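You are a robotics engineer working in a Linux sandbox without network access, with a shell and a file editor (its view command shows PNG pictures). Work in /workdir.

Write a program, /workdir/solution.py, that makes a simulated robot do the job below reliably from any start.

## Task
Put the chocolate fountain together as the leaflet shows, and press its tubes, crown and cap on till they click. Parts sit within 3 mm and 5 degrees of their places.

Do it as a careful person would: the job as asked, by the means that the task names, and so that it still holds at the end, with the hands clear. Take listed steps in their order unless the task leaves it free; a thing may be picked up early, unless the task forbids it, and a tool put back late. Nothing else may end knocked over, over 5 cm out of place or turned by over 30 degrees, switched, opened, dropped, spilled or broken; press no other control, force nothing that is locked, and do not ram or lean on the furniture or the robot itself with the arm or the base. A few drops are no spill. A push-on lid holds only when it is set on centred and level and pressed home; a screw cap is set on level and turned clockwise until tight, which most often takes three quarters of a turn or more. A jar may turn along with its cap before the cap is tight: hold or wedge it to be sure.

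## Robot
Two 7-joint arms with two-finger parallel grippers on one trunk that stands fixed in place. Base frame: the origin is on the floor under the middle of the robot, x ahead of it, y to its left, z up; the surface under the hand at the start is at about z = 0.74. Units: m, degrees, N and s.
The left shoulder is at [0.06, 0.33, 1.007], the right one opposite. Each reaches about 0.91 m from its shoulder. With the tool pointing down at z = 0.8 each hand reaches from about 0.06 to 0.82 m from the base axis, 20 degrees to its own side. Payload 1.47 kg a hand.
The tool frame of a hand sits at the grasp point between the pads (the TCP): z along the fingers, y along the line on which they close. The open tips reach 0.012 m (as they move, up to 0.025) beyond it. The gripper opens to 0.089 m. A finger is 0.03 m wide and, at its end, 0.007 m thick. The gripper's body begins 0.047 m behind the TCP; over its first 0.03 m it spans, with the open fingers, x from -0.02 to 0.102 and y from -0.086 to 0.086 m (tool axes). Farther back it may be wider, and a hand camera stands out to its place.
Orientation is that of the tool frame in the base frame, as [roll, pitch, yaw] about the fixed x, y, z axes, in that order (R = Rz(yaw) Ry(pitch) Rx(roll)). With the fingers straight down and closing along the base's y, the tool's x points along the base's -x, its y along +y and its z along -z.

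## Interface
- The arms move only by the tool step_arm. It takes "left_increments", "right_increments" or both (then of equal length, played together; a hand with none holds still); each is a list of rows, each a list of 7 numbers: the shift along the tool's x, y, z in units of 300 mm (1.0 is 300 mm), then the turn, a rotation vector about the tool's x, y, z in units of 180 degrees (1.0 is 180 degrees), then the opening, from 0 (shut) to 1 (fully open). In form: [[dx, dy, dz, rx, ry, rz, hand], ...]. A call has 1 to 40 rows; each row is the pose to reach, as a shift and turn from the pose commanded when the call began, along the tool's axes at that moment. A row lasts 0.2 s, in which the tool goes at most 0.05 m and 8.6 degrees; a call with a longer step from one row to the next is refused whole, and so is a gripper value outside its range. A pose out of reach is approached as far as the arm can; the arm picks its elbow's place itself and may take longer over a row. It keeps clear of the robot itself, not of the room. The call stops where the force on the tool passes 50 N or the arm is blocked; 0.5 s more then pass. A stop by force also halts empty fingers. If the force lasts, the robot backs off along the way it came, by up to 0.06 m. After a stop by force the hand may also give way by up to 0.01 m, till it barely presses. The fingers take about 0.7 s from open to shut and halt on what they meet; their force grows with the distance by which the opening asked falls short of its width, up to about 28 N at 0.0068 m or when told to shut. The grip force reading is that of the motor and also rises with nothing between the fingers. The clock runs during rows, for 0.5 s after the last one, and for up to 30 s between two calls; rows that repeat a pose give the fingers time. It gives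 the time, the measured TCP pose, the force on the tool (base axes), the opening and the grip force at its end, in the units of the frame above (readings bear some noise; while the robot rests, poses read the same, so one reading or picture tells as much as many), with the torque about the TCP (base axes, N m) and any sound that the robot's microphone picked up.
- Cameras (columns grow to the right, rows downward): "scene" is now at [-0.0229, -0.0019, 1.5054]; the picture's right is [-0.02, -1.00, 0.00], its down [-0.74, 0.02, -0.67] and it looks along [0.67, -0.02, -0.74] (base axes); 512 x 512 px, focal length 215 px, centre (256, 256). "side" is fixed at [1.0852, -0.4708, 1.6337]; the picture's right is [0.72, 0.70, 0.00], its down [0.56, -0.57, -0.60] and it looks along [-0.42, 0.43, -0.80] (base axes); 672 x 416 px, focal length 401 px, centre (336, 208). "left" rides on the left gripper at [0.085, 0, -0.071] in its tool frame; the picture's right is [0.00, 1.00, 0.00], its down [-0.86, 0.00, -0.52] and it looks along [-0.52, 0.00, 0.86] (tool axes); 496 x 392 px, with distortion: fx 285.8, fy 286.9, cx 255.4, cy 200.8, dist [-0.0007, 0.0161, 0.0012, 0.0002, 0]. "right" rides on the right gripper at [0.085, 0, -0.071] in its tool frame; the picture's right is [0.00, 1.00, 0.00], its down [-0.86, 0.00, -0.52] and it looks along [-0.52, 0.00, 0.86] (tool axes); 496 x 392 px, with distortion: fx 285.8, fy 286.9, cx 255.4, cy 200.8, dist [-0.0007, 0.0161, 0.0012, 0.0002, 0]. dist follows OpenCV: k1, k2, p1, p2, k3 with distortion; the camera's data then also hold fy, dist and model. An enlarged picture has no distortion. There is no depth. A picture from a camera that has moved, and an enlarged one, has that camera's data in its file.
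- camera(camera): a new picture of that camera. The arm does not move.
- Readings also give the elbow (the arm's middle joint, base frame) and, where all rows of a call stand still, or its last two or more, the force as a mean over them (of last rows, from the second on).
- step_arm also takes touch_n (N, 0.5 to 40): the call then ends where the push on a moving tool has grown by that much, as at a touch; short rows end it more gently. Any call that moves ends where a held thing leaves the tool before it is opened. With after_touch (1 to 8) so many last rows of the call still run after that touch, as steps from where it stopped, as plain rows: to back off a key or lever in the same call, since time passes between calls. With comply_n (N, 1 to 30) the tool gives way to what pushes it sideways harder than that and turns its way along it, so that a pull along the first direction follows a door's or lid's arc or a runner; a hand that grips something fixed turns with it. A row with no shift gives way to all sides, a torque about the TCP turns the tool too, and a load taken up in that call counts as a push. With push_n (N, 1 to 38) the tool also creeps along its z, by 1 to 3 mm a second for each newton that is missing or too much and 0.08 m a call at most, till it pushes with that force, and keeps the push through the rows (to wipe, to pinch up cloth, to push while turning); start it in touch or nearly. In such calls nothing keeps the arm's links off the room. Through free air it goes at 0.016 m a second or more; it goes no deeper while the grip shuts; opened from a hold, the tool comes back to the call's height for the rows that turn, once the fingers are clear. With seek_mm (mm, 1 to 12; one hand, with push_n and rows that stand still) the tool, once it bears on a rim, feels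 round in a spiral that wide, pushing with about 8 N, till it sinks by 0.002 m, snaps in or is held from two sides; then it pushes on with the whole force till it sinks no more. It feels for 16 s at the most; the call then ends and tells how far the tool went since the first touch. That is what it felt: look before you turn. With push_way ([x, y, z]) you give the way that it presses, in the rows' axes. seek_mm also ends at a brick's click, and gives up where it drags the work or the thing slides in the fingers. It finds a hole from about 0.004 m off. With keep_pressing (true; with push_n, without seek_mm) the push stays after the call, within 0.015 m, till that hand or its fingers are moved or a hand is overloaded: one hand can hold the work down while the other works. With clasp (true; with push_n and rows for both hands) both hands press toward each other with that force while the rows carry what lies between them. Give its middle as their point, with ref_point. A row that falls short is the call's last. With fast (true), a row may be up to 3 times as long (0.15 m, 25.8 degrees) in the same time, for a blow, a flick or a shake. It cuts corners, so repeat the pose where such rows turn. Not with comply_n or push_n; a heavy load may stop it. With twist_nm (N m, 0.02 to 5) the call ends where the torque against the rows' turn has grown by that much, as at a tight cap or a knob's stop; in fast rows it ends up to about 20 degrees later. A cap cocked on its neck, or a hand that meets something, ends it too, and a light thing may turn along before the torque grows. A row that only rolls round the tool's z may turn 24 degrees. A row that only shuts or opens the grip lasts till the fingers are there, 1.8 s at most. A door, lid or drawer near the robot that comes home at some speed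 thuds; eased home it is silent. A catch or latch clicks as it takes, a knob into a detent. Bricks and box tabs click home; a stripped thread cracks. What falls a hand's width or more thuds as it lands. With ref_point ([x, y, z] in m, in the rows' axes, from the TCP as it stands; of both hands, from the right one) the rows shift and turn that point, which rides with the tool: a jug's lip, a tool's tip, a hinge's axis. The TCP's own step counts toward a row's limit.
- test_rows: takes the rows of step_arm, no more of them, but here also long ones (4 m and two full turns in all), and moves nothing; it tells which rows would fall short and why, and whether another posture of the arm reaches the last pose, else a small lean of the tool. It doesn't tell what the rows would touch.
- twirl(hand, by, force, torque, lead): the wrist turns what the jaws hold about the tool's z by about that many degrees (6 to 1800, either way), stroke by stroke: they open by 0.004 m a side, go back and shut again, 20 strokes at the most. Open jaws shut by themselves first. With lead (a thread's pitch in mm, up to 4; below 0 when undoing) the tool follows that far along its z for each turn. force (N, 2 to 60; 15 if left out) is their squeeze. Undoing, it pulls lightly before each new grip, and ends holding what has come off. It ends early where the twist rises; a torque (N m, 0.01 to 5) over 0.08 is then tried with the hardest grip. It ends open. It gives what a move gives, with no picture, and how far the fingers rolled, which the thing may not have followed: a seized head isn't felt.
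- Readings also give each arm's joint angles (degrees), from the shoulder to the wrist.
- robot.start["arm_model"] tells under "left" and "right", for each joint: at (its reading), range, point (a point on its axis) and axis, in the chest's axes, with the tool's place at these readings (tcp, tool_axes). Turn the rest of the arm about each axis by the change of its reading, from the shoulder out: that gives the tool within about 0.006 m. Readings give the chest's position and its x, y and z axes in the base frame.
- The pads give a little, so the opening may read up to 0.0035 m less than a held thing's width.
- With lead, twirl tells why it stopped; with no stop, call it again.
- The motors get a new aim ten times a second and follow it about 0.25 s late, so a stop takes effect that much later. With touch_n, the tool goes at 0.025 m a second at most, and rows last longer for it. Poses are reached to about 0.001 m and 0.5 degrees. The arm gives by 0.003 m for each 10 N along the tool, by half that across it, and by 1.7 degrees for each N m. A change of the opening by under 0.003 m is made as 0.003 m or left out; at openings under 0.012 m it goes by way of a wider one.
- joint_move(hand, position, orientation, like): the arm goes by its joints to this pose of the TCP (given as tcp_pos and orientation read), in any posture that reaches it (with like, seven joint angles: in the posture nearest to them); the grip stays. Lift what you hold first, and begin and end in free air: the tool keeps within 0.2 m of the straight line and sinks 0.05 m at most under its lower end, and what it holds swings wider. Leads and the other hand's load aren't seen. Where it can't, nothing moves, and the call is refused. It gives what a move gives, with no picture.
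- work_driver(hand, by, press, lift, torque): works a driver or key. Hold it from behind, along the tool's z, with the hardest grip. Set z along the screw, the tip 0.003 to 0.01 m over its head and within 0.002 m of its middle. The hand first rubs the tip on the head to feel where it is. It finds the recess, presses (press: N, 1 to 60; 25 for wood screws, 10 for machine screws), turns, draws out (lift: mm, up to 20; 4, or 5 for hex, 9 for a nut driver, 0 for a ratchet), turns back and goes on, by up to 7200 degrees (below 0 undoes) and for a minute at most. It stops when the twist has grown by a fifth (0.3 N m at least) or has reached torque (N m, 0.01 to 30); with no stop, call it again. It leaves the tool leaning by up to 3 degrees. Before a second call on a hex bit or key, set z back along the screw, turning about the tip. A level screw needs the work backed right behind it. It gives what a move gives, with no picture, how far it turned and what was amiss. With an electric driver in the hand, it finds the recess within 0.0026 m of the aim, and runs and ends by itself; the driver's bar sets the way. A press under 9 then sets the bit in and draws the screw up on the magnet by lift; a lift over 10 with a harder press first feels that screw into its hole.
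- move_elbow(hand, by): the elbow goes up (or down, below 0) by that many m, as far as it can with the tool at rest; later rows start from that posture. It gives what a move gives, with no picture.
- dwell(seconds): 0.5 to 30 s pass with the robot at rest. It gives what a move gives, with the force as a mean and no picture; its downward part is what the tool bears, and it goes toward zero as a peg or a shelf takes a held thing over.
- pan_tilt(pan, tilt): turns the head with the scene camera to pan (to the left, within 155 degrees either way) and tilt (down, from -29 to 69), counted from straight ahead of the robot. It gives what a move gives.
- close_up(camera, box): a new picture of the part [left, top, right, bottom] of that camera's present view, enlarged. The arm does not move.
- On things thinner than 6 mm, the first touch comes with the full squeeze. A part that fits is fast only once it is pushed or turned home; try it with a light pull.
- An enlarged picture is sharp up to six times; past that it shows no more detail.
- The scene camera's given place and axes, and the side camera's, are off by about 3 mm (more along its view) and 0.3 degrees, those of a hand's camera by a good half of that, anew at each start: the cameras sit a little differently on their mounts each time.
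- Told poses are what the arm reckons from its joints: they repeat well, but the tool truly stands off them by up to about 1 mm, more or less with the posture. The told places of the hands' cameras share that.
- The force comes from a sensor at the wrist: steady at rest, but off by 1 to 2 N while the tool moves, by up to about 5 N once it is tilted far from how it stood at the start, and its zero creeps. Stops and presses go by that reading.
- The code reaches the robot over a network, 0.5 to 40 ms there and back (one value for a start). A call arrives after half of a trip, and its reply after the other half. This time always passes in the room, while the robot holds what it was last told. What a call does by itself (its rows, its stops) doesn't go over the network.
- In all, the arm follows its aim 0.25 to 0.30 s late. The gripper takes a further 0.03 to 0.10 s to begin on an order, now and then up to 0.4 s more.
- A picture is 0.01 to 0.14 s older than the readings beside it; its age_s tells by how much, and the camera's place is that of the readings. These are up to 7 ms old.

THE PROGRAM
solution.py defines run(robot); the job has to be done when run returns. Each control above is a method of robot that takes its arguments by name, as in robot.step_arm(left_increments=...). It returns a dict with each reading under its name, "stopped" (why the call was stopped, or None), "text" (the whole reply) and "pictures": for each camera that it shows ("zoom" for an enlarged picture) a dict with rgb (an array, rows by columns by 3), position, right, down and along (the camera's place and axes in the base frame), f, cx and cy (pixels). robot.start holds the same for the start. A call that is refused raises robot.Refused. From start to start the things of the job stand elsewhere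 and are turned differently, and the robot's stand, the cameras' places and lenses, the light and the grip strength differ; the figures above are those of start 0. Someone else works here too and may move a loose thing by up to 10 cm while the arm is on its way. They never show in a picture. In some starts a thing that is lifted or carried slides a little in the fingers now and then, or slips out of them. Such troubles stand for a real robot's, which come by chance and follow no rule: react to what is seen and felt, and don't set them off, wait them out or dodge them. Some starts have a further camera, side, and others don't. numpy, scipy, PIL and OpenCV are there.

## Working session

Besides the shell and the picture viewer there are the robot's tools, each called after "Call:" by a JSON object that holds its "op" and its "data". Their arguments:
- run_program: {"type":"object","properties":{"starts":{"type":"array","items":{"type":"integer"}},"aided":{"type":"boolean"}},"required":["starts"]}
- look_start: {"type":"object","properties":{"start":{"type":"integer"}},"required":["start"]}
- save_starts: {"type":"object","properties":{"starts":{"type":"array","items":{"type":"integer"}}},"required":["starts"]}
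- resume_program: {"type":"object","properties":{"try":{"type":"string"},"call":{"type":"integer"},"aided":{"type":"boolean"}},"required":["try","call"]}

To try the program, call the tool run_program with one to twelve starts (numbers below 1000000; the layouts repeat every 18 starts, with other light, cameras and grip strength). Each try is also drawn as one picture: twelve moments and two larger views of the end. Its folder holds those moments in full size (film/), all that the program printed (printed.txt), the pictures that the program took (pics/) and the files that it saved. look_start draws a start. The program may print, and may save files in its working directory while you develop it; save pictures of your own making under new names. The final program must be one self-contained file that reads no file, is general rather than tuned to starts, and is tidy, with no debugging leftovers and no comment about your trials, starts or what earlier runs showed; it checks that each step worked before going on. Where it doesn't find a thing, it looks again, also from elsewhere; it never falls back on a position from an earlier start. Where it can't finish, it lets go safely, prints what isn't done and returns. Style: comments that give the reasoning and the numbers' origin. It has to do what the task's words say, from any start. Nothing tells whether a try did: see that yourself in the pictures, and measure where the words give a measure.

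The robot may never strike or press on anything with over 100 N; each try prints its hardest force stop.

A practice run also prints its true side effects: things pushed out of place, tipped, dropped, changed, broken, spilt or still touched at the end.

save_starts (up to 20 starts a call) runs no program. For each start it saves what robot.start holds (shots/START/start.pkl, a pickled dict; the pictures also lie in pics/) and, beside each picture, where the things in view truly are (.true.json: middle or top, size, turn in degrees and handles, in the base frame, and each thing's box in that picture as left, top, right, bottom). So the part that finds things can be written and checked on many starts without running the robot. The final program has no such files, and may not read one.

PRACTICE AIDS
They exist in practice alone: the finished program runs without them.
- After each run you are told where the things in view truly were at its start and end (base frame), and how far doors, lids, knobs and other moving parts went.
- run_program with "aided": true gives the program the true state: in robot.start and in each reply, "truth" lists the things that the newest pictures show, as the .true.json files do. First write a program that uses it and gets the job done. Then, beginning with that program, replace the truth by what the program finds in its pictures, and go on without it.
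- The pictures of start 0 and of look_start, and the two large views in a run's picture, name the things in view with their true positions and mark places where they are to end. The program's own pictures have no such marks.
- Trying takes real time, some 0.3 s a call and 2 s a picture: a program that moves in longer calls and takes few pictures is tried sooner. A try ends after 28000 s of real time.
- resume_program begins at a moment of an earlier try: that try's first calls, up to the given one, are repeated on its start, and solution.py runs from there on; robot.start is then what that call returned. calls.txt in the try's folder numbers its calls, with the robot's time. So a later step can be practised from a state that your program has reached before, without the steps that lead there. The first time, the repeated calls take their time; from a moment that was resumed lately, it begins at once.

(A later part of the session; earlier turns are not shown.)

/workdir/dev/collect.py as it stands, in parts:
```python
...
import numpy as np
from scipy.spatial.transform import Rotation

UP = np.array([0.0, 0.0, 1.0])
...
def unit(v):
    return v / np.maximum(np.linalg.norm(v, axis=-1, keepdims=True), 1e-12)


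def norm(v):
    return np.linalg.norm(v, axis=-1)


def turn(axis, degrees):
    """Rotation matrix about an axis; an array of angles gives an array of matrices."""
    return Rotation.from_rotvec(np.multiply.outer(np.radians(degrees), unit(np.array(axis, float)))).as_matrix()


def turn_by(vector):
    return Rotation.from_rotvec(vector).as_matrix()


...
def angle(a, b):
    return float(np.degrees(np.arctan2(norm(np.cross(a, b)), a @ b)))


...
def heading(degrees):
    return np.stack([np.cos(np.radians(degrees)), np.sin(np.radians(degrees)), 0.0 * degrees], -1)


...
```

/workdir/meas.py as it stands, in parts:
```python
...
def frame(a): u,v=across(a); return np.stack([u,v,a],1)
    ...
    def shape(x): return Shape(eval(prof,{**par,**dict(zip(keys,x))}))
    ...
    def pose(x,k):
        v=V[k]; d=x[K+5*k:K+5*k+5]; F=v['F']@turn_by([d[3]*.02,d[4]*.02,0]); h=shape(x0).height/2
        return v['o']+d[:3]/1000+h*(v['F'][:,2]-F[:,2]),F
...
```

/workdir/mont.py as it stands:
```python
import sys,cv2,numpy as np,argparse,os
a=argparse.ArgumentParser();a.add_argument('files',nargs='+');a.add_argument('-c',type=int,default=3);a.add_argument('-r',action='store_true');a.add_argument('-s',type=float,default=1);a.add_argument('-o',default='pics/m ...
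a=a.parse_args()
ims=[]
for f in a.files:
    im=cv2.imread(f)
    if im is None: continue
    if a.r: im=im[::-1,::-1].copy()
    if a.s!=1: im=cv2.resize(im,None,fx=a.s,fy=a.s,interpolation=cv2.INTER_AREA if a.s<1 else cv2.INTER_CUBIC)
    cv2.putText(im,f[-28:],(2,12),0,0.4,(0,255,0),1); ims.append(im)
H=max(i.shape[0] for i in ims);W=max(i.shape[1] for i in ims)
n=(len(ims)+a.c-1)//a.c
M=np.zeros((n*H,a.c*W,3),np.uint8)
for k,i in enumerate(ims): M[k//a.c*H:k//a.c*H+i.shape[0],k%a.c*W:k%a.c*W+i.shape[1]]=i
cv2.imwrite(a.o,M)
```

View /workdir/pics/m.png

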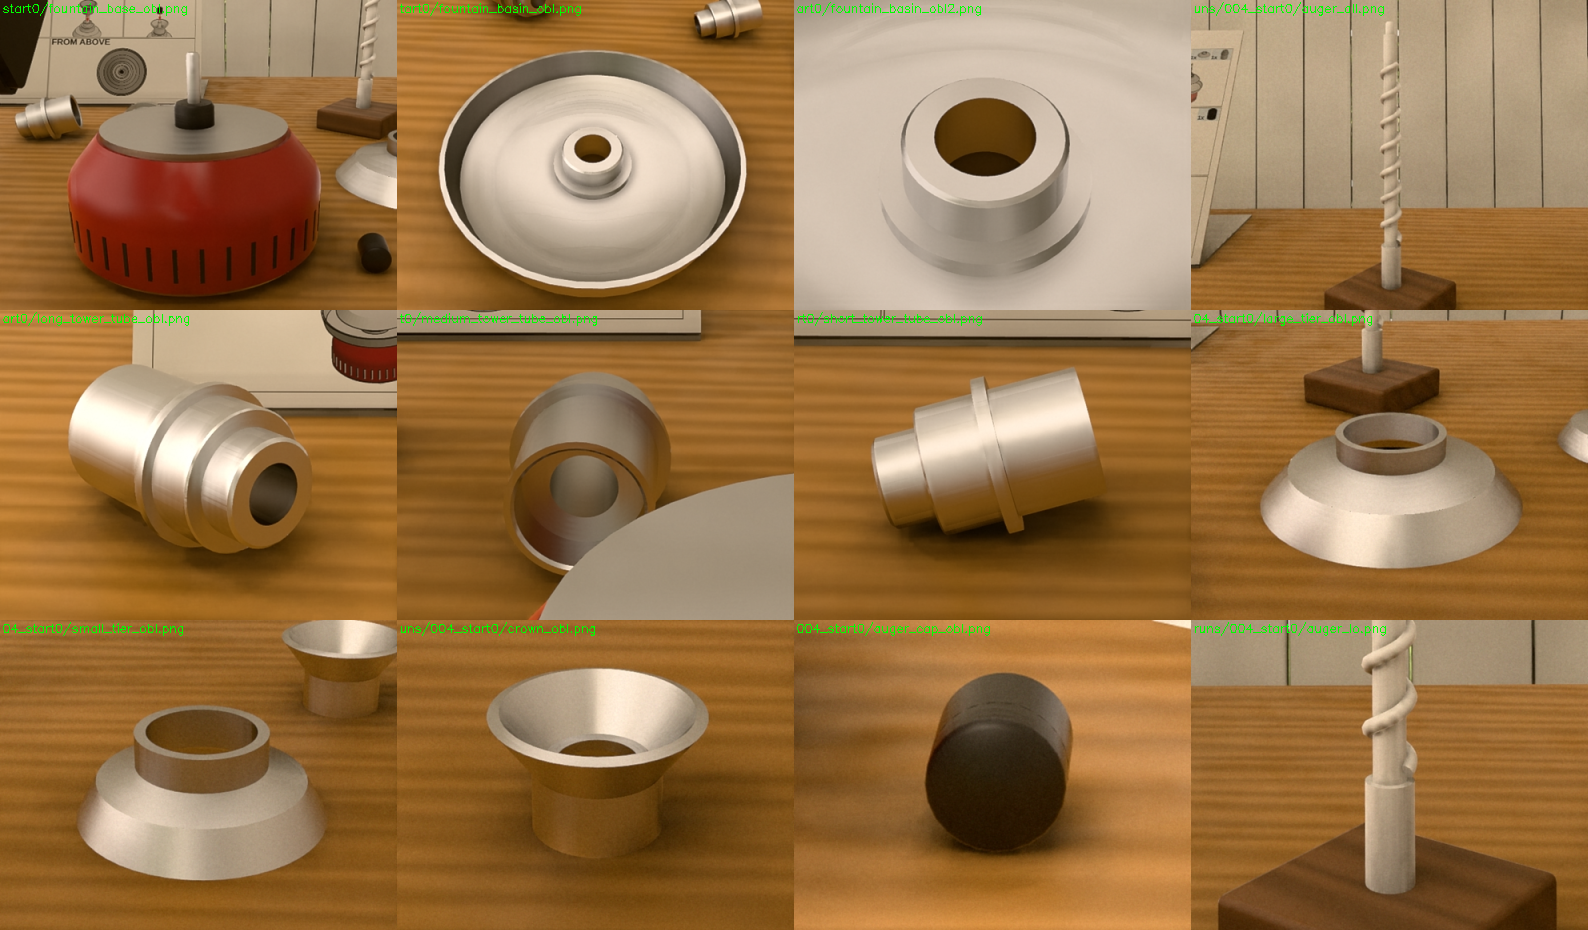

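View /workdir/pics/m2.png

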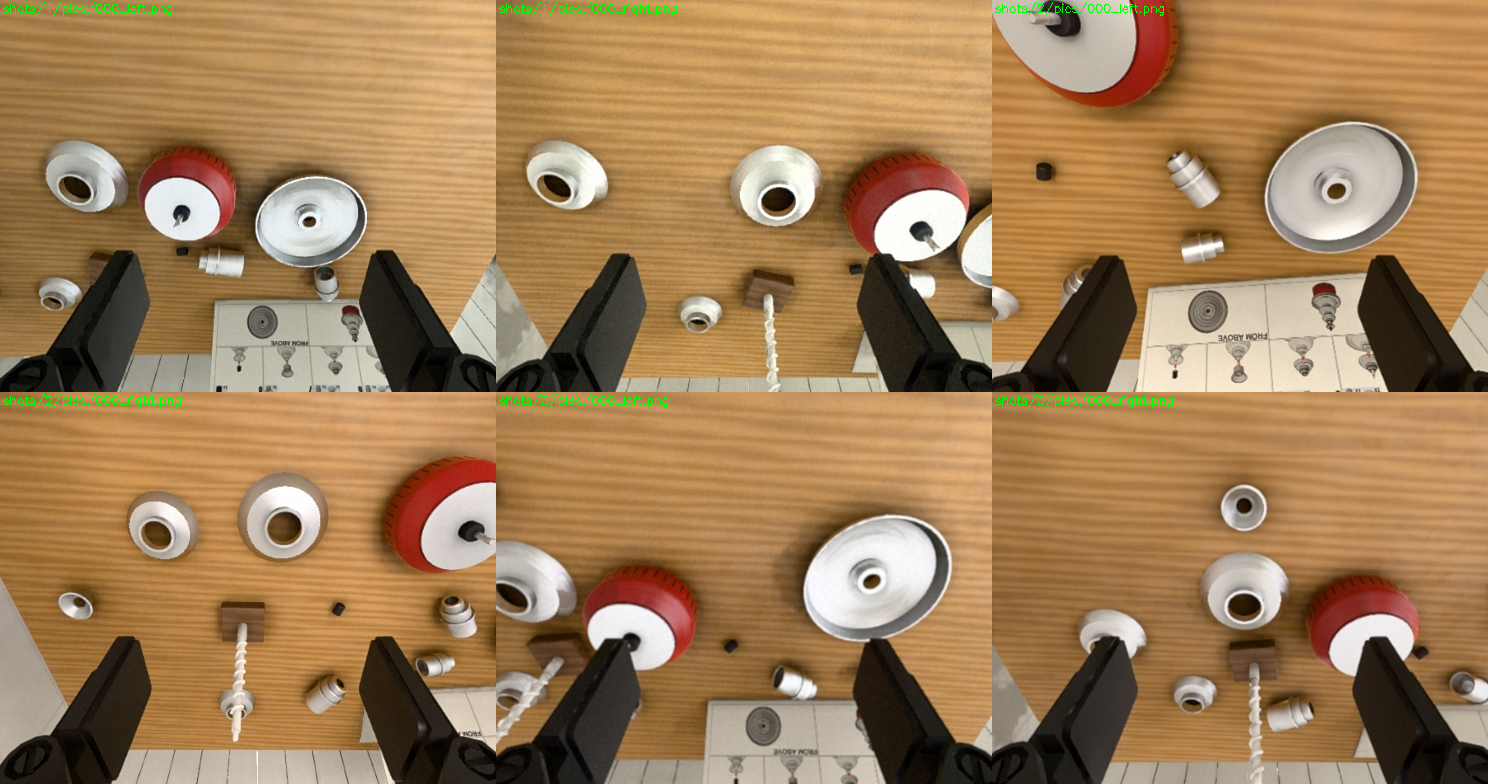

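```bash
cd /workdir && cat > src/10_shapes.py <<'EOF'


# ---------------------------------------------------------------------------------------------
# Shapes: each can tell its visible edges, what it hides, and how far away a point is
# ---------------------------------------------------------------------------------------------

def revolve(rz, phi):
    """Points or directions given as (radius, height), swung to the bearings phi (radians)."""
    return np.stack([rz[:, 0] * np.cos(phi), rz[:, 0] * np.sin(phi), rz[:, 1]], -1)


class Round:
    """A solid of revolution about z, from its counter-clockwise (radius, height) profile in mm.

    tilts are the angles between its axis and the vertical at which it can rest on a table.
    fringe (mm) is room that it takes beyond the profile without showing a steady outline there.
    """

    CELL, BORDER = 0.0005, 0.06

    def __init__(self, profile, tilts=(0, 180), fringe=0.0):
        self.rz = np.array(profile, float) / 1000
        self.step = np.roll(self.rz, -1, 0) - self.rz
        self.normal = unit(self.step[:, ::-1] * [1, -1])
        self.radius, self.height = self.rz.max(0)
        self.middle, self.size = UP * self.height / 2, np.hypot(self.radius, self.height / 2)
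        self.tilts, self.fringe = tilts, fringe / 1000
        # Edge samples: round the circle of each corner, and along each face for its silhouette.
        spacing = np.sqrt(self.radius * self.size) / 9
        counts = (2 * np.pi * self.rz[:, 0] / spacing).astype(int)
        self.corner = np.repeat(np.arange(len(counts)), counts)
        self.bearing = 2 * np.pi * np.concatenate([fractions(n) for n in counts])
        counts = (norm(self.step) / spacing * (self.step[:, 1] != 0) * (self.rz[:, 0] > 0)).astype(int)
        self.face = np.repeat(np.arange(len(counts)), counts)
        self.along = np.concatenate([fractions(n) for n in counts])[:, None]
        # Distances to the profile are looked up in a table.
        extent = np.array([self.radius + self.BORDER, self.height + 2 * self.BORDER])
        outside = np.ones((extent[::-1] / self.CELL).astype(int), np.uint8)
        cv2.fillPoly(outside, [np.round((self.rz + [0, self.BORDER]) / self.CELL).astype(np.int32)], 0)
        self.table = cv2.distanceTransform(outside, cv2.DIST_L2, cv2.DIST_MASK_PRECISE) * self.CELL

    def rests(self, step=10):
        """The ways to rest on a table, each as the rotation and the height of the middle."""
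        for tilt in self.tilts:
            c, s = np.cos(np.radians(tilt)), np.sin(np.radians(tilt))
            height = np.max(self.rz[:, 0] * s - (self.rz[:, 1] - self.height / 2) * c)
            for yaw in range(0, 360, step if tilt % 180 else 360):
                yield turn(UP, yaw) @ turn([0, 1, 0], tilt), height

    def distance(self, points):
        cells = np.stack([points[..., 2] + self.BORDER, np.hypot(points[..., 0], points[..., 1])], -1) / self.CELL
        cells = np.clip(cells + 0.5, 0, np.array(self.table.shape) - 1).astype(int)
        return self.table[cells[..., 0], cells[..., 1]] - self.fringe

    def hides(self, points, eye):
        """Whether the sight lines to the points cross one of the cones that make up the surface."""
        d = eye - points
        nr, nz = self.normal.T
        k0, k1 = nr * self.rz[:, 0] + nz * (self.rz[:, 1] - points[:, 2:]), -nz * d[:, 2:]
        dd, pd, pp = ((a[:, :2] * b[:, :2]).sum(1, keepdims=True) for a, b in ((d, d), (points, d), (points, points)))
        a, b, c = nr ** 2 * dd - k1 ** 2, nr ** 2 * pd - k0 * k1, nr ** 2 * pp - k0 ** 2
        hit = np.zeros(len(points), bool)
        with np.errstate(invalid="ignore", divide="ignore"):
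            root = np.sqrt(np.where(nr == 0, 0, b * b - a * c))
            for t in ((-b - root) / a, (-b + root) / a):
                r = np.sqrt(pp + 2 * pd * t + dd * t * t) - self.rz[:, 0]
                z = points[:, 2:] + t * d[:, 2:] - self.rz[:, 1]
                s = (r * self.step[:, 0] + z * self.step[:, 1]) / (self.step ** 2).sum(1)
                hit |= ((t > 0) & (t < 1) & (s >= 0) & (s <= 1) & (np.abs(r * nr + z * nz) < 1e-5)).any(1)
        return hit

    def outline(self, eye):
        """Points on the creases and silhouettes that the eye sees, and the edge's way at each."""
        i, phi = self.corner, self.bearing
        points, tangents = revolve(self.rz[i], phi), heading(np.degrees(phi) + 90)
        before, after = revolve(self.normal[i - 1], phi), revolve(self.normal[i], phi)
        # Corners flatter than 30 degrees are shaded smoothly and show only as a silhouette.
        keep = (dot(before, after) < 0.866) | (dot(before, eye - points) * dot(after, eye - points) < 0)
        found = [(points[keep], tangents[keep], unit(before + after)[keep])]
        (r, z), (nr, nz) = self.rz[self.face].T, self.normal[self.face].T
        cosine = (r - nz * (eye[2] - z) / nr) / max(np.hypot(eye[0], eye[1]), 1e-9)
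        keep = np.abs(cosine) < 1
        i = self.face[keep]
        for side in (1, -1):
            phi = np.arctan2(eye[1], eye[0]) + side * np.arccos(cosine[keep])
            found.append([revolve(rz, phi) for rz in
                          (self.rz[i] + self.along[keep] * self.step[i], unit(self.step[i]), self.normal[i])])
        points, tangents, normals = (np.concatenate(column) for column in zip(*found))
        seen = ~self.hides(points + 5e-5 * normals, eye)
        return points[seen], tangents[seen]


class Block:
    """A convex solid, from its corners in mm. yaws are the headings at which it is looked for."""

    def __init__(self, corners, yaws=()):
        corners = np.array(corners, float) / 1000
        self.planes = np.unique(ConvexHull(corners).equations.round(9), axis=0)
        self.middle = (corners.min(0) + corners.max(0)) / 2
        self.size, self.height, self.yaws = norm(corners - self.middle).max(), corners[:, 2].max(), yaws
        touches = np.abs(self.heights(corners)) < 1e-6
        edges = []
        for i, j in itertools.combinations(range(len(corners)), 2):
            if (touches[i] & touches[j]).sum() == 2:
                way = corners[j] - corners[i]
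                edges += [(corners[i] + s * way, unit(way), touches[i] & touches[j])
                          for s in fractions(int(14 * norm(way) / self.size))]
        self.points, self.tangents, self.faces = (np.array(column) for column in zip(*edges))

    def heights(self, points):
        return points @ self.planes[:, :3].T + self.planes[:, 3]

    def rests(self):
        return [(turn(UP, yaw), self.middle[2]) for yaw in self.yaws]

    def distance(self, points):
        return self.heights(points).max(-1)

    def hides(self, points, eye):
        near, far = self.heights(points) + 1e-4, self.heights(eye)
        with np.errstate(invalid="ignore", divide="ignore"):
            t = near / (near - far)
        return np.where(far < near, t, 0).max(1, initial=0) < np.where(far > near, t, 1).min(1, initial=1)

    def outline(self, eye):
        seen = (self.faces & (self.heights(eye) > 0)).any(1)
        return self.points[seen], self.tangents[seen]


class Body:
    """A shape at a pose. For a part, p is the middle of its underside and R's last column its axis."""

    def __init__(self, shape, p, R):
        self.shape, self.p, self.R = shape, p, R
        self.axis, self.centre = R[:, 2], p + R @ shape.middle

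    @classmethod
    def around(cls, shape, centre, R):
        return cls(shape, centre - R @ shape.middle, R)

    def moved(self, shift, rotation=np.eye(3), pivot=None):
        pivot = self.centre if pivot is None else pivot
        return Body(self.shape, pivot + shift + rotation @ (self.p - pivot), rotation @ self.R)

    def out_of(self, p, R):
        """This body, given in the frame (p, R), in the base frame."""
        return Body(self.shape, p + R @ self.p, R @ self.R)

    def into(self, p, R):
        return Body(self.shape, (self.p - p) @ R, R.T @ self.R)

    def local(self, points):
        return (points - self.p) @ self.R

    def distance(self, points):
        return self.shape.distance(self.local(points))

    def hides(self, points, eye):
        return self.shape.hides(self.local(points), self.local(eye))

    def outline(self, eye):
        points, tangents = self.shape.outline(self.local(eye))
        return self.p + points @ self.R.T, tangents @ self.R.T


class Balls:
    """An arm as a heap of balls."""

    def __init__(self, centres, radii):
        self.centres, self.radii = centres, radii

    def hides(self, points, eye):
        rays, offsets = points - eye, self.centres - eye
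        along = unit(rays) @ offsets.T
        return ((along > 0.03) & (along < norm(rays)[:, None]) & (norm(offsets) > self.radii + 0.02)
                & (dot(offsets, offsets) - along ** 2 < self.radii ** 2)).any(1)
EOF
cat > src/15_parts.py <<'EOF'


# ---------------------------------------------------------------------------------------------
# The fountain. All profiles are in mm, measured on enlarged hand camera pictures of the parts.
# ---------------------------------------------------------------------------------------------

TABLE = 0.74


def tube_shape(radius, flange, spigot, lying):
    """A socket below, a flange 4 mm wide and thick, an 18 mm neck and a 14 mm spigot on top."""
    r, neck, top = radius, flange + 22, flange + 36
    return Round([(r - 3, 16), (r - 3, 1), (r - 2, 0), (r, 0), (r, flange), (r + 4, flange), (r + 4, flange + 4),
                  (r, flange + 4), (r, neck - 0.6), (r - 0.6, neck), (spigot, neck), (spigot, top - 1.2),
                  (spigot - 1.2, top), (10.4, top), (10.4, 16)], tilts=(0, 180, lying))


def tier_shape(bore, radius, knee, height):
    """A skirt with a knee in it, under a collar that is 4 mm thick and stands 12 mm out of it."""
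    return Round([(bore, height - 15), (radius - 3, 0), (radius, 0), knee, (bore + 4.1, height - 12.2),
                  (bore + 4.1, height), (bore, height)])


SHAPES = {
    "base": Round([(0, 0), (76.5, 0), (76.5, 5), (80, 8), (80, 47), (78.5, 53), (60, 76), (58, 76), (58, 80),
                   (12.4, 80), (12.4, 92.5), (11, 94), (4, 94), (4, 123), (3, 124), (0, 124)], tilts=(0,)),
    "basin": Round([(13, 0), (65, 0), (92.7, 11), (100, 36), (96.8, 36), (90.9, 15), (60.5, 3), (28, 3), (28, 8),
                    (21.6, 8), (21.6, 20.8), (20.4, 22), (13, 22)]),
    "large tier": tier_shape(25.5, 72, (56.1, 18.5), 38),
    "medium tier": tier_shape(22.5, 58, (46.45, 16.4), 35),
    "small tier": tier_shape(19.5, 45, (37.5, 14.3), 32),
    "stand": Block(list(itertools.product((-40, 40), (-40, 40), (0, 24))), yaws=range(0, 90, 6)),
    # The auger's thread stands 3.5 mm out of its shaft.
    "auger": Round([(0, 30), (4.3, 30), (4.3, 0), (8, 0), (8, 33), (5.5, 33), (5.5, 208), (3.5, 208), (3.5, 218),
                    (2.4, 219), (0, 219)], tilts=(90,), fringe=3.5),
    "long tube": tube_shape(25, 48, 18.6, lying=85.3),
    "medium tube": tube_shape(22, 36, 15.6, lying=90),
    "short tube": tube_shape(19, 26, 13.6, lying=102.9),
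    "crown": Round([(10.4, 16), (14, 16), (14, 0), (17, 0), (17, 17), (28, 32), (25, 33), (14, 19), (10.4, 19)],
                   tilts=(0, 180, 71)),
    "cap": Round([(0, 12), (3.8, 12), (3.8, 1), (4.8, 0), (9, 0), (9, 18.65), (5.5, 22), (0, 22)], tilts=(0, 180, 90)),
}
LEAFLET = Block([(x, y, z) for x, z in ((0, 0), (135, 265), (193, 0)) for y in (-210, 210)])
EOF
python3 - <<'EOF'
import re
s=open('/workdir/src/00_head.py').read()
s=s.replace("from scipy.spatial.transform","from scipy.spatial import ConvexHull\nfrom scipy.spatial.transform")
s=s.replace('''def turn(axis''','''def dot(a, b):
    return (a * b).sum(-1)


def fractions(n):
    """The middles of n equal parts of 0 to 1."""
    return (np.arange(n) + 0.5) / max(n, 1)


def grid(*axes):
    return np.stack(np.meshgrid(*axes, indexing="ij"), -1)


def turn(axis''',1)
open('/workdir/src/00_head.py','w').write(s)
EOF
sed -n '/^def run/,$p' dev/collect.py
python3 - <<'EOF'
import pickle
pic,tiles,T=pickle.load(open('/workdir/runs/008_start117/survey.pkl','rb'))
print({k:v for k,v in pic.items() if k!='rgb'})
for b,t in tiles[:2]: print(b,{k:v for k,v in t.items() if k!='rgb'})
print([b for b,t in tiles]); print(T.keys())
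EOF
```

```text
def run(robot):
    b=Bot(robot)
    for h,s in (('left',1),('right',-1)):
        k=Kinematics(robot.start,h)
        q=np.array(b.last[h+'_joint angles']); 
        b.move(h,[*b.p[h][:2],1.15])
        q=np.array([-30,-38,0,122,0,85,np.clip(q[6],-150,150)]); P,R=k.frames(q)
        r=robot.joint_move(hand=h,position=P[0,-1].tolist(),orientation=Rot.from_matrix(R[0,-1]).as_euler('xyz',degrees=True).tolist(),like=q.tolist())
        b.last=r;b.p[h]=P[0,-1];b.R[h]=R[0,-1]
    r=robot.pan_tilt(pan=0,tilt=50)
    r=robot.camera(camera='scene'); pic=r['pictures']['scene']; save('scene',pic)
    T={t['name']:t for t in r['truth']}
    G=np.array([[x,y,0.74] for x in np.arange(.25,1.01,.02) for y in np.arange(-.66,.62,.02)])
    uv=proj(pic,G); n=int(max(86,pic['f']*0.45)); o=uv.min(0).astype(int)
    tiles=[]
    for i,j in np.unique(((uv-o)//n).astype(int),axis=0):
        l,t=int(np.clip(o[0]+i*n,0,512-n)),int(np.clip(o[1]+j*n,0,512-n))
        r=robot.close_up(camera='scene',box=[l,t,l+n,t+n]); tiles.append(((l,t,n),r['pictures']['zoom'])); T.update({t['name']:t for t in r['truth']})
    pickle.dump((pic,tiles,T),open('survey.pkl','wb'))
    if 'auger cap' not in T: return
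    C=np.array(T['auger cap']['centre']); h='left' if C[1]>0 else 'right'
    k=Kinematics(robot.start,h); az=np.degrees(np.arctan2(C[1]-k.shoulder[1],C[0]-k.shoulder[0]))
    sg=np.sign(b.last[h+'_joint angles'][6])*k.sign[6]
    R=Rz(az+20*sg)@DOWN@Ry(-15)
    p=C-R@AL*0.3/0.7*1.05-R@CAM
    if jm(b,h,p,R):
        save('cap',zoom(robot,h,C,0.04))
{'position': array([-2.5100e-02, -1.0000e-04,  1.5021e+00]), 'right': array([-6.e-04, -1.e+00,  0.e+00]), 'down': array([-7.666e-01,  5.000e-04, -6.421e-01]), 'along': array([ 6.421e-01, -4.000e-04, -7.666e-01]), 'f': 204.3, 'cx': 256.0, 'cy': 256.0, 'age_s': 0.036}
(94, 208, 91) {'position': array([-2.5100e-02, -1.0000e-04,  1.5021e+00]), 'right': array([-6.e-04, -1.e+00,  0.e+00]), 'down': array([-7.666e-01,  4.000e-04, -6.421e-01]), 'along': array([ 6.421e-01, -4.000e-04, -7.666e-01]), 'f': 1149.5, 'cx': 911.5, 'cy': 270.1, 'age_s': 0.033}
(94, 299, 91) {'position': array([-2.5100e-02, -1.0000e-04,  1.5021e+00]), 'right': array([-5.e-04, -1.e+00,  0.e+00]), 'down': array([-7.666e-01,  4.000e-04, -6.421e-01]), 'along': array([ 6.421e-01, -4.000e-04, -7.666e-01]), 'f': 1149.5, 'cx': 911.5, 'cy': -241.9, 'age_s': 0.053}
[(94, 208, 91), (94, 299, 91), (185, 208, 91), (185, 299, 91), (276, 208, 91), (276, 299, 91), (367, 208, 91), (367, 299, 91)]
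dict_keys(['fountain base', 'fountain basin', 'auger', 'large tier', 'medium tier', 'small tier', 'long tower tube', 'medium tower tube', 'short tower tube', 'crown', 'auger cap'])
```

```bash
cd /workdir && cat > src/30_vision.py <<'EOF'


# ---------------------------------------------------------------------------------------------
# Vision: the parts mirror their surroundings, so they are found by their edges, not their colour
# ---------------------------------------------------------------------------------------------

class View:
    """One picture, or a mosaic of equally enlarged ones, with the pinhole camera that took it."""

    def __init__(self, pictures, shift=0.0):
        first = pictures[0]
        self.eye, self.f = first["position"] + shift, first["f"]
        self.axes = np.array([first["right"], first["down"], first["along"]])
        centres = np.array([[picture["cx"], picture["cy"]] for picture in pictures])
        self.centre = centres.max(0) - 0.5
        corners, (h, w) = np.round(centres.max(0) - centres).astype(int), first["rgb"].shape[:2]
        self.size = corners.max(0) + [w, h]
        image = np.zeros((self.size[1], self.size[0], 3), np.float32)
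        for (u, v), picture in zip(corners, pictures):
            image[v:v + h, u:u + w] = picture["rgb"]
        self.image, self.line_maps = cv2.GaussianBlur(image, (0, 0), 0.7), {}

    def project(self, points):
        d = (points - self.eye) @ self.axes.T
        return self.f * d[..., :2] / np.maximum(d[..., 2:], 1e-3) + self.centre

    def normals(self, points, tangents):
        return unit(self.project(points + 1e-5 * tangents) - self.project(points))[:, ::-1] * [1, -1]

    def shows(self, points):
        uv = self.project(points)
        return ((uv > 3) & (uv < self.size - 4)).all(-1)

    def pixel(self, point):
        """The size of a pixel at a point, in m."""
        return max((point - self.eye) @ self.axes[2], 0.01) / self.f

    def read(self, picture, points):
        """Values of a map that covers the image at any scale, where the points are seen."""
        size = np.array(picture.shape[1::-1])
        cells = np.clip((self.project(points) + 0.5) * (size / self.size), 0, size - 1).astype(int)
        return picture[cells[..., 1], cells[..., 0]]

    def lines(self, blur):
        """Edge strength (0 to 1) and doubled direction as a complex map, blurred by so many pixels."""
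        level = max(0, round(2 * np.log2(blur)))
        if level not in self.line_maps:
            small = cv2.resize(self.image, np.round(self.size / 2 ** (level / 2)).astype(int),
                               interpolation=cv2.INTER_AREA)
            slope = (cv2.Sobel(small, -1, 1, 0) + 1j * cv2.Sobel(small, -1, 0, 1)) / 8
            # Noise and wood grain stay under about 3 grey levels a pixel, more in coarser maps.
            lines = (slope ** 2).sum(2) / ((np.abs(slope) ** 2).sum(2) + 3 * (2.5 + min(level, 4)) ** 2)
            lines = cv2.GaussianBlur(lines.real, (0, 0), 0.6) + 1j * cv2.GaussianBlur(lines.imag, (0, 0), 0.6)
            lines[[0, -1]], lines[:, [0, -1]] = 0, 0
            self.line_maps[level] = lines
        return self.line_maps[level]

    def edges(self, uv, normals, span):
        """The offset along each normal to the best edge within span pixels, and its weight."""
        steps = np.arange(-np.ceil(span) - 1, np.ceil(span) + 1.1, 0.5)
        profile = 0
        for aside in range(-2, 3):
            at = (uv + aside * normals[:, ::-1] * [1, -1])[:, None] + steps[:, None] * normals[:, None]
            profile = profile + cv2.remap(self.image, at.astype(np.float32), None, cv2.INTER_CUBIC,
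                                          borderMode=cv2.BORDER_REPLICATE) / 5
        slope = norm(profile[:, 2:] - profile[:, :-2])
        left, peak, right = slope[:, :-2], slope[:, 1:-1], slope[:, 2:]
        merit = ((peak >= left) & (peak > right) & (peak > 3.5)) * np.minimum(peak, 25)
        merit = merit * np.exp(-1.5 * (steps[2:-2] / span) ** 2)
        best = np.arange(len(uv)), merit.argmax(1)
        between = 0.25 * (left - right)[best] / np.minimum((left - 2 * peak + right)[best], -1e-6)
        found = merit[best] > 0
        return found * (steps[2:-2][best[1]] + between), found * np.minimum(peak[best] / 15, 1)

    def clutter(self):
        """A map of what isn't bare table: another hue than the wood's, or under half as bright."""
        tone = np.log(self.image + 4) @ np.array([[1, 0, 0.15], [-1, 1, 0.15], [0, -1, 0.1]], np.float32)
        spots = grid(np.arange(0.3, 0.75, 0.01), np.arange(-0.5, 0.5, 0.01), [TABLE]).reshape(-1, 3)
        return norm(tone - np.median(self.read(tone, spots[self.shows(spots)]), 0)) > 0.25


def visible_outline(view, bodies, screens):
    """The edge points of the bodies that are in the picture and behind nothing else."""
    found = []
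    for body in bodies:
        points, tangents = body.outline(view.eye)
        seen = view.shows(points)
        for other in [*bodies, *screens]:
            if other is not body and seen.any() and may_hide(other, body, view.eye):
                seen[seen] = ~other.hides(points[seen] + 3e-4 * unit(view.eye - points[seen]), view.eye)
        found.append((points[seen], tangents[seen]))
    return [np.concatenate(column) for column in zip(*found)]


def may_hide(screen, body, eye):
    if isinstance(screen, Balls):
        return True
    halves = [np.degrees(np.arcsin(min(1, b.shape.size / norm(b.centre - eye)))) for b in (screen, body)]
    return angle(screen.centre - eye, body.centre - eye) < sum(halves)


def agreement(view, bodies, screens, shifts, blur):
    """How well the picture's edges follow the bodies' outline (-1 to 1), for each of the shifts."""
    points, tangents = visible_outline(view, bodies, screens)
    every = max(1, len(points) // 80)
    points, normals = points[::every], view.normals(points, tangents)[::every]
    lines = view.read(view.lines(blur / view.pixel(bodies[0].centre)), points + shifts[:, None])
    return (lines @ (normals @ [1, -1j]) ** 2).real / (len(points) + 5)


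def fit(view, bodies, screens, leeway, reach):
    """Move the bodies as one until their outline lies on the picture's edges.

    The rows of leeway are the motions that they may make (a shift, then a turn about the first
    body's middle), each as large as is likely. reach (m) is how far off the outline may start.
    Returns the moved bodies and the share of the outline that lies on an edge of its direction.
    """
    pivot, pixel = bodies[0].centre, view.pixel(bodies[0].centre)
    # Edges are found to a third of a pixel, and the profiles are good to 0.1 mm.
    noise = max(0.35, 1e-4 / pixel)
    amounts, moved = np.zeros(len(leeway)), bodies
    for span in [*np.geomspace(max(reach / pixel, 6 * noise), 6 * noise, 5), 5 * noise]:
        points, tangents = visible_outline(view, moved, screens)
        if len(points) < 12:
            return moved, 0.0
        uv, normals = view.project(points), view.normals(points, tangents)
        offsets, strength = view.edges(uv, normals, span)
        motions = leeway[:, None, :3] + np.cross(leeway[:, None, 3:], points - moved[0].centre)
        slopes = dot(view.project(points + 1e-3 * motions) - uv, normals).T / 1e-3
        change = np.zeros(len(leeway))
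        for _ in range(6):
            # Neighbouring points share their errors: the whole outline counts as 30 measurements.
            weights = strength / (1 + ((offsets - slopes @ change) * 4 / span) ** 2) * 30 / len(uv) / noise ** 2
            change = np.linalg.solve((slopes.T * weights) @ slopes + np.eye(len(leeway)),
                                     (slopes.T * weights) @ offsets - amounts)
        amounts += change
        motion = amounts @ leeway
        moved = [body.moved(motion[:3], turn_by(motion[3:]), pivot) for body in bodies]
    turned = np.angle(view.read(view.lines(2 * noise), points) * (normals @ [1, -1j]) ** 2) / 2
    on_edge = (strength > 0) & (np.abs(offsets - slopes @ change) < 2.5 * noise) & (np.abs(turned) < 0.3)
    return moved, on_edge.sum() / (len(points) + 5)


def motions(shifts=(), turns=()):
    """Rows for a leeway, from shift vectors in m and turn vectors in degrees."""
    return np.array([[*s, 0, 0, 0] for s in shifts] + [[0, 0, 0, *np.radians(t)] for t in turns], float)


ON_TABLE = motions(np.diag([0.01, 0.01, 0.0005]), np.diag([0.3, 0.3, 10]))


def find(view, shape, places, screens, step=0.004):
    """The best few fits (share of the outline seen, body) of a shape that rests at one of the places."""
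    guesses = []
    # Within a 12 cm cell the shape looks much the same, so one outline serves for all of it.
    cells = np.unique(np.floor(places / 0.12), axis=0, return_inverse=True)[1].ravel()
    for cell in np.unique(cells):
        spots = places[cells == cell]
        for R, height in shape.rests():
            body = Body.around(shape, spots.mean(0) + height * UP, R)
            scores = agreement(view, [body], [], spots - spots.mean(0), step / 2)
            guesses.append((scores.max(), body.moved(spots[scores.argmax()] - spots.mean(0))))
    fits = [fit(view, [body], screens, ON_TABLE, step) for _, body in sorted(guesses, key=lambda g: -g[0])[:8]]
    return sorted(((share, bodies[0]) for bodies, share in fits), key=lambda f: -f[0])
EOF
cat > dev/lib.py <<'EOF'
import glob,pickle,sys,time,json
for _f in sorted(glob.glob('/workdir/src/*.py')): exec(compile(open(_f).read(),_f,'exec'))
np.set_printoptions(precision=3,suppress=True,linewidth=170)
TN={'base':'fountain base','basin':'fountain basin','long tube':'long tower tube','medium tube':'medium tower tube','short tube':'short tower tube','cap':'auger cap'}
def draw(view,bodies,screens=(),scale=1,im=None,col=(0,255,0)):
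    if im is None: im=cv2.resize(np.clip(view.image[...,::-1],0,255).astype(np.uint8),None,fx=scale,fy=scale,interpolation=cv2.INTER_CUBIC)
    if bodies:
        P,_=visible_outline(view,bodies,screens)
        for p in view.project(P): cv2.circle(im,tuple(np.round(((p+.5)*scale-.5)*16).astype(int)),12,col,-1,cv2.LINE_AA,4)
    return im
EOF
cat > t_survey.py <<'EOF'
exec(open('dev/lib.py').read())
for f in sorted(glob.glob('runs/00[78]*/survey.pkl')):
    if len(sys.argv)>1 and f[-14:-11] not in sys.argv[1:]: continue
    pic,tiles,T=pickle.load(open(f,'rb')); t0=time.time()
    v=View([t for _,t in tiles]); cl=v.clutter().astype(np.float32)
    cl=cv2.blur(cl,(11,11))
    G=grid(np.arange(.25,1.0,.004),np.arange(-.62,.6,.004),[TABLE]).reshape(-1,3)
    found={};out=[]
    for n,s in SHAPES.items():
        if n=='auger':
            st=found['stand']; pl=st.p+UP*.024+grid(*[np.arange(-.004,.005,.002)]*2,[0]).reshape(-1,3); s.tilts=(0,)
        else:
            pl=G[(v.read(cl,G+UP*min(s.height*.4,.025))>.5)|(v.read(cl,G+UP*min(s.height*.6,.025)-[s.size*.55,0,0])>.5)]
            pl=pl[v.shows(pl)]
            for b in found.values(): pl=pl[b.distance(pl+UP*.005)>.008]
        r=find(v,s,pl,list(found.values())); sh,b=r[0]; found[n]=b
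        oth=[x for x,c in r if norm(c.centre-b.centre)>.006 or (angle(c.axis,b.axis)>15)]
        t=T.get(TN.get(n,n)); e=(b.centre-t['centre'])*1000 if t else np.zeros(3)
        out.append('%s %.2f/%.2f (%.0f %.0f)'%(n[:3]+n.split()[-1][1:2],sh,max(oth+[0]),e[0],e[1]))
    print(f[-14:-11],'%.0fs'%(time.time()-t0),'; '.join(out))
    im=draw(v,list(found.values())); cv2.imwrite('pics/s_%s.png'%f[-14:-11],im); cv2.imwrite('pics/c_%s.png'%f[-14:-11],(cl*255).astype(np.uint8))
EOF
python3 t_survey.py 117 118 119
```

```text
117 31s basa 0.57/0.23 (-7 -0); basa 0.90/0.39 (-5 -2); lari 0.89/0.33 (-4 0); medi 0.84/0.42 (-4 1); smai 0.83/0.42 (-9 4); stat 0.60/0.44 (0 0); augu 0.05/0.00 (146 206); lonu 0.65/0.37 (-6 -0); medu 0.33/0.31 (-176 -305); shou 0.58/0.24 (-8 -2); cror 0.68/0.42 (-6 2); capa 0.52/0.47 (337 561)
118 24s basa 0.72/0.24 (4 3); basa 0.89/0.27 (5 2); lari 0.84/0.27 (1 0); medi 0.86/0.32 (1 1); smai 0.85/0.44 (3 2); stat 0.55/0.51 (0 0); augu 0.00/0.00 (218 151); lonu 0.64/0.49 (3 1); medu 0.62/0.35 (4 1); shou 0.68/0.49 (4 1); cror 0.71/0.43 (-0 2); capa 0.53/0.52 (5 3)
119 33s basa 0.72/0.17 (2 2); basa 0.85/0.43 (3 2); lari 0.84/0.36 (2 2); medi 0.86/0.44 (2 3); smai 0.83/0.49 (1 3); stat 0.38/0.36 (0 0); augu 0.00/0.00 (207 296); lonu 0.74/0.30 (2 3); medu 0.33/0.26 (-345 -578); shou 0.26/0.25 (-246 -360); cror 0.72/0.56 (2 4); capa 0.50/0.47 (3 3)
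```

```bash
cd /workdir && python3 mont.py -c 2 -s 0.5 pics/s_117.png pics/c_117.png pics/s_119.png pics/c_119.png
```

```text
(no output)
```

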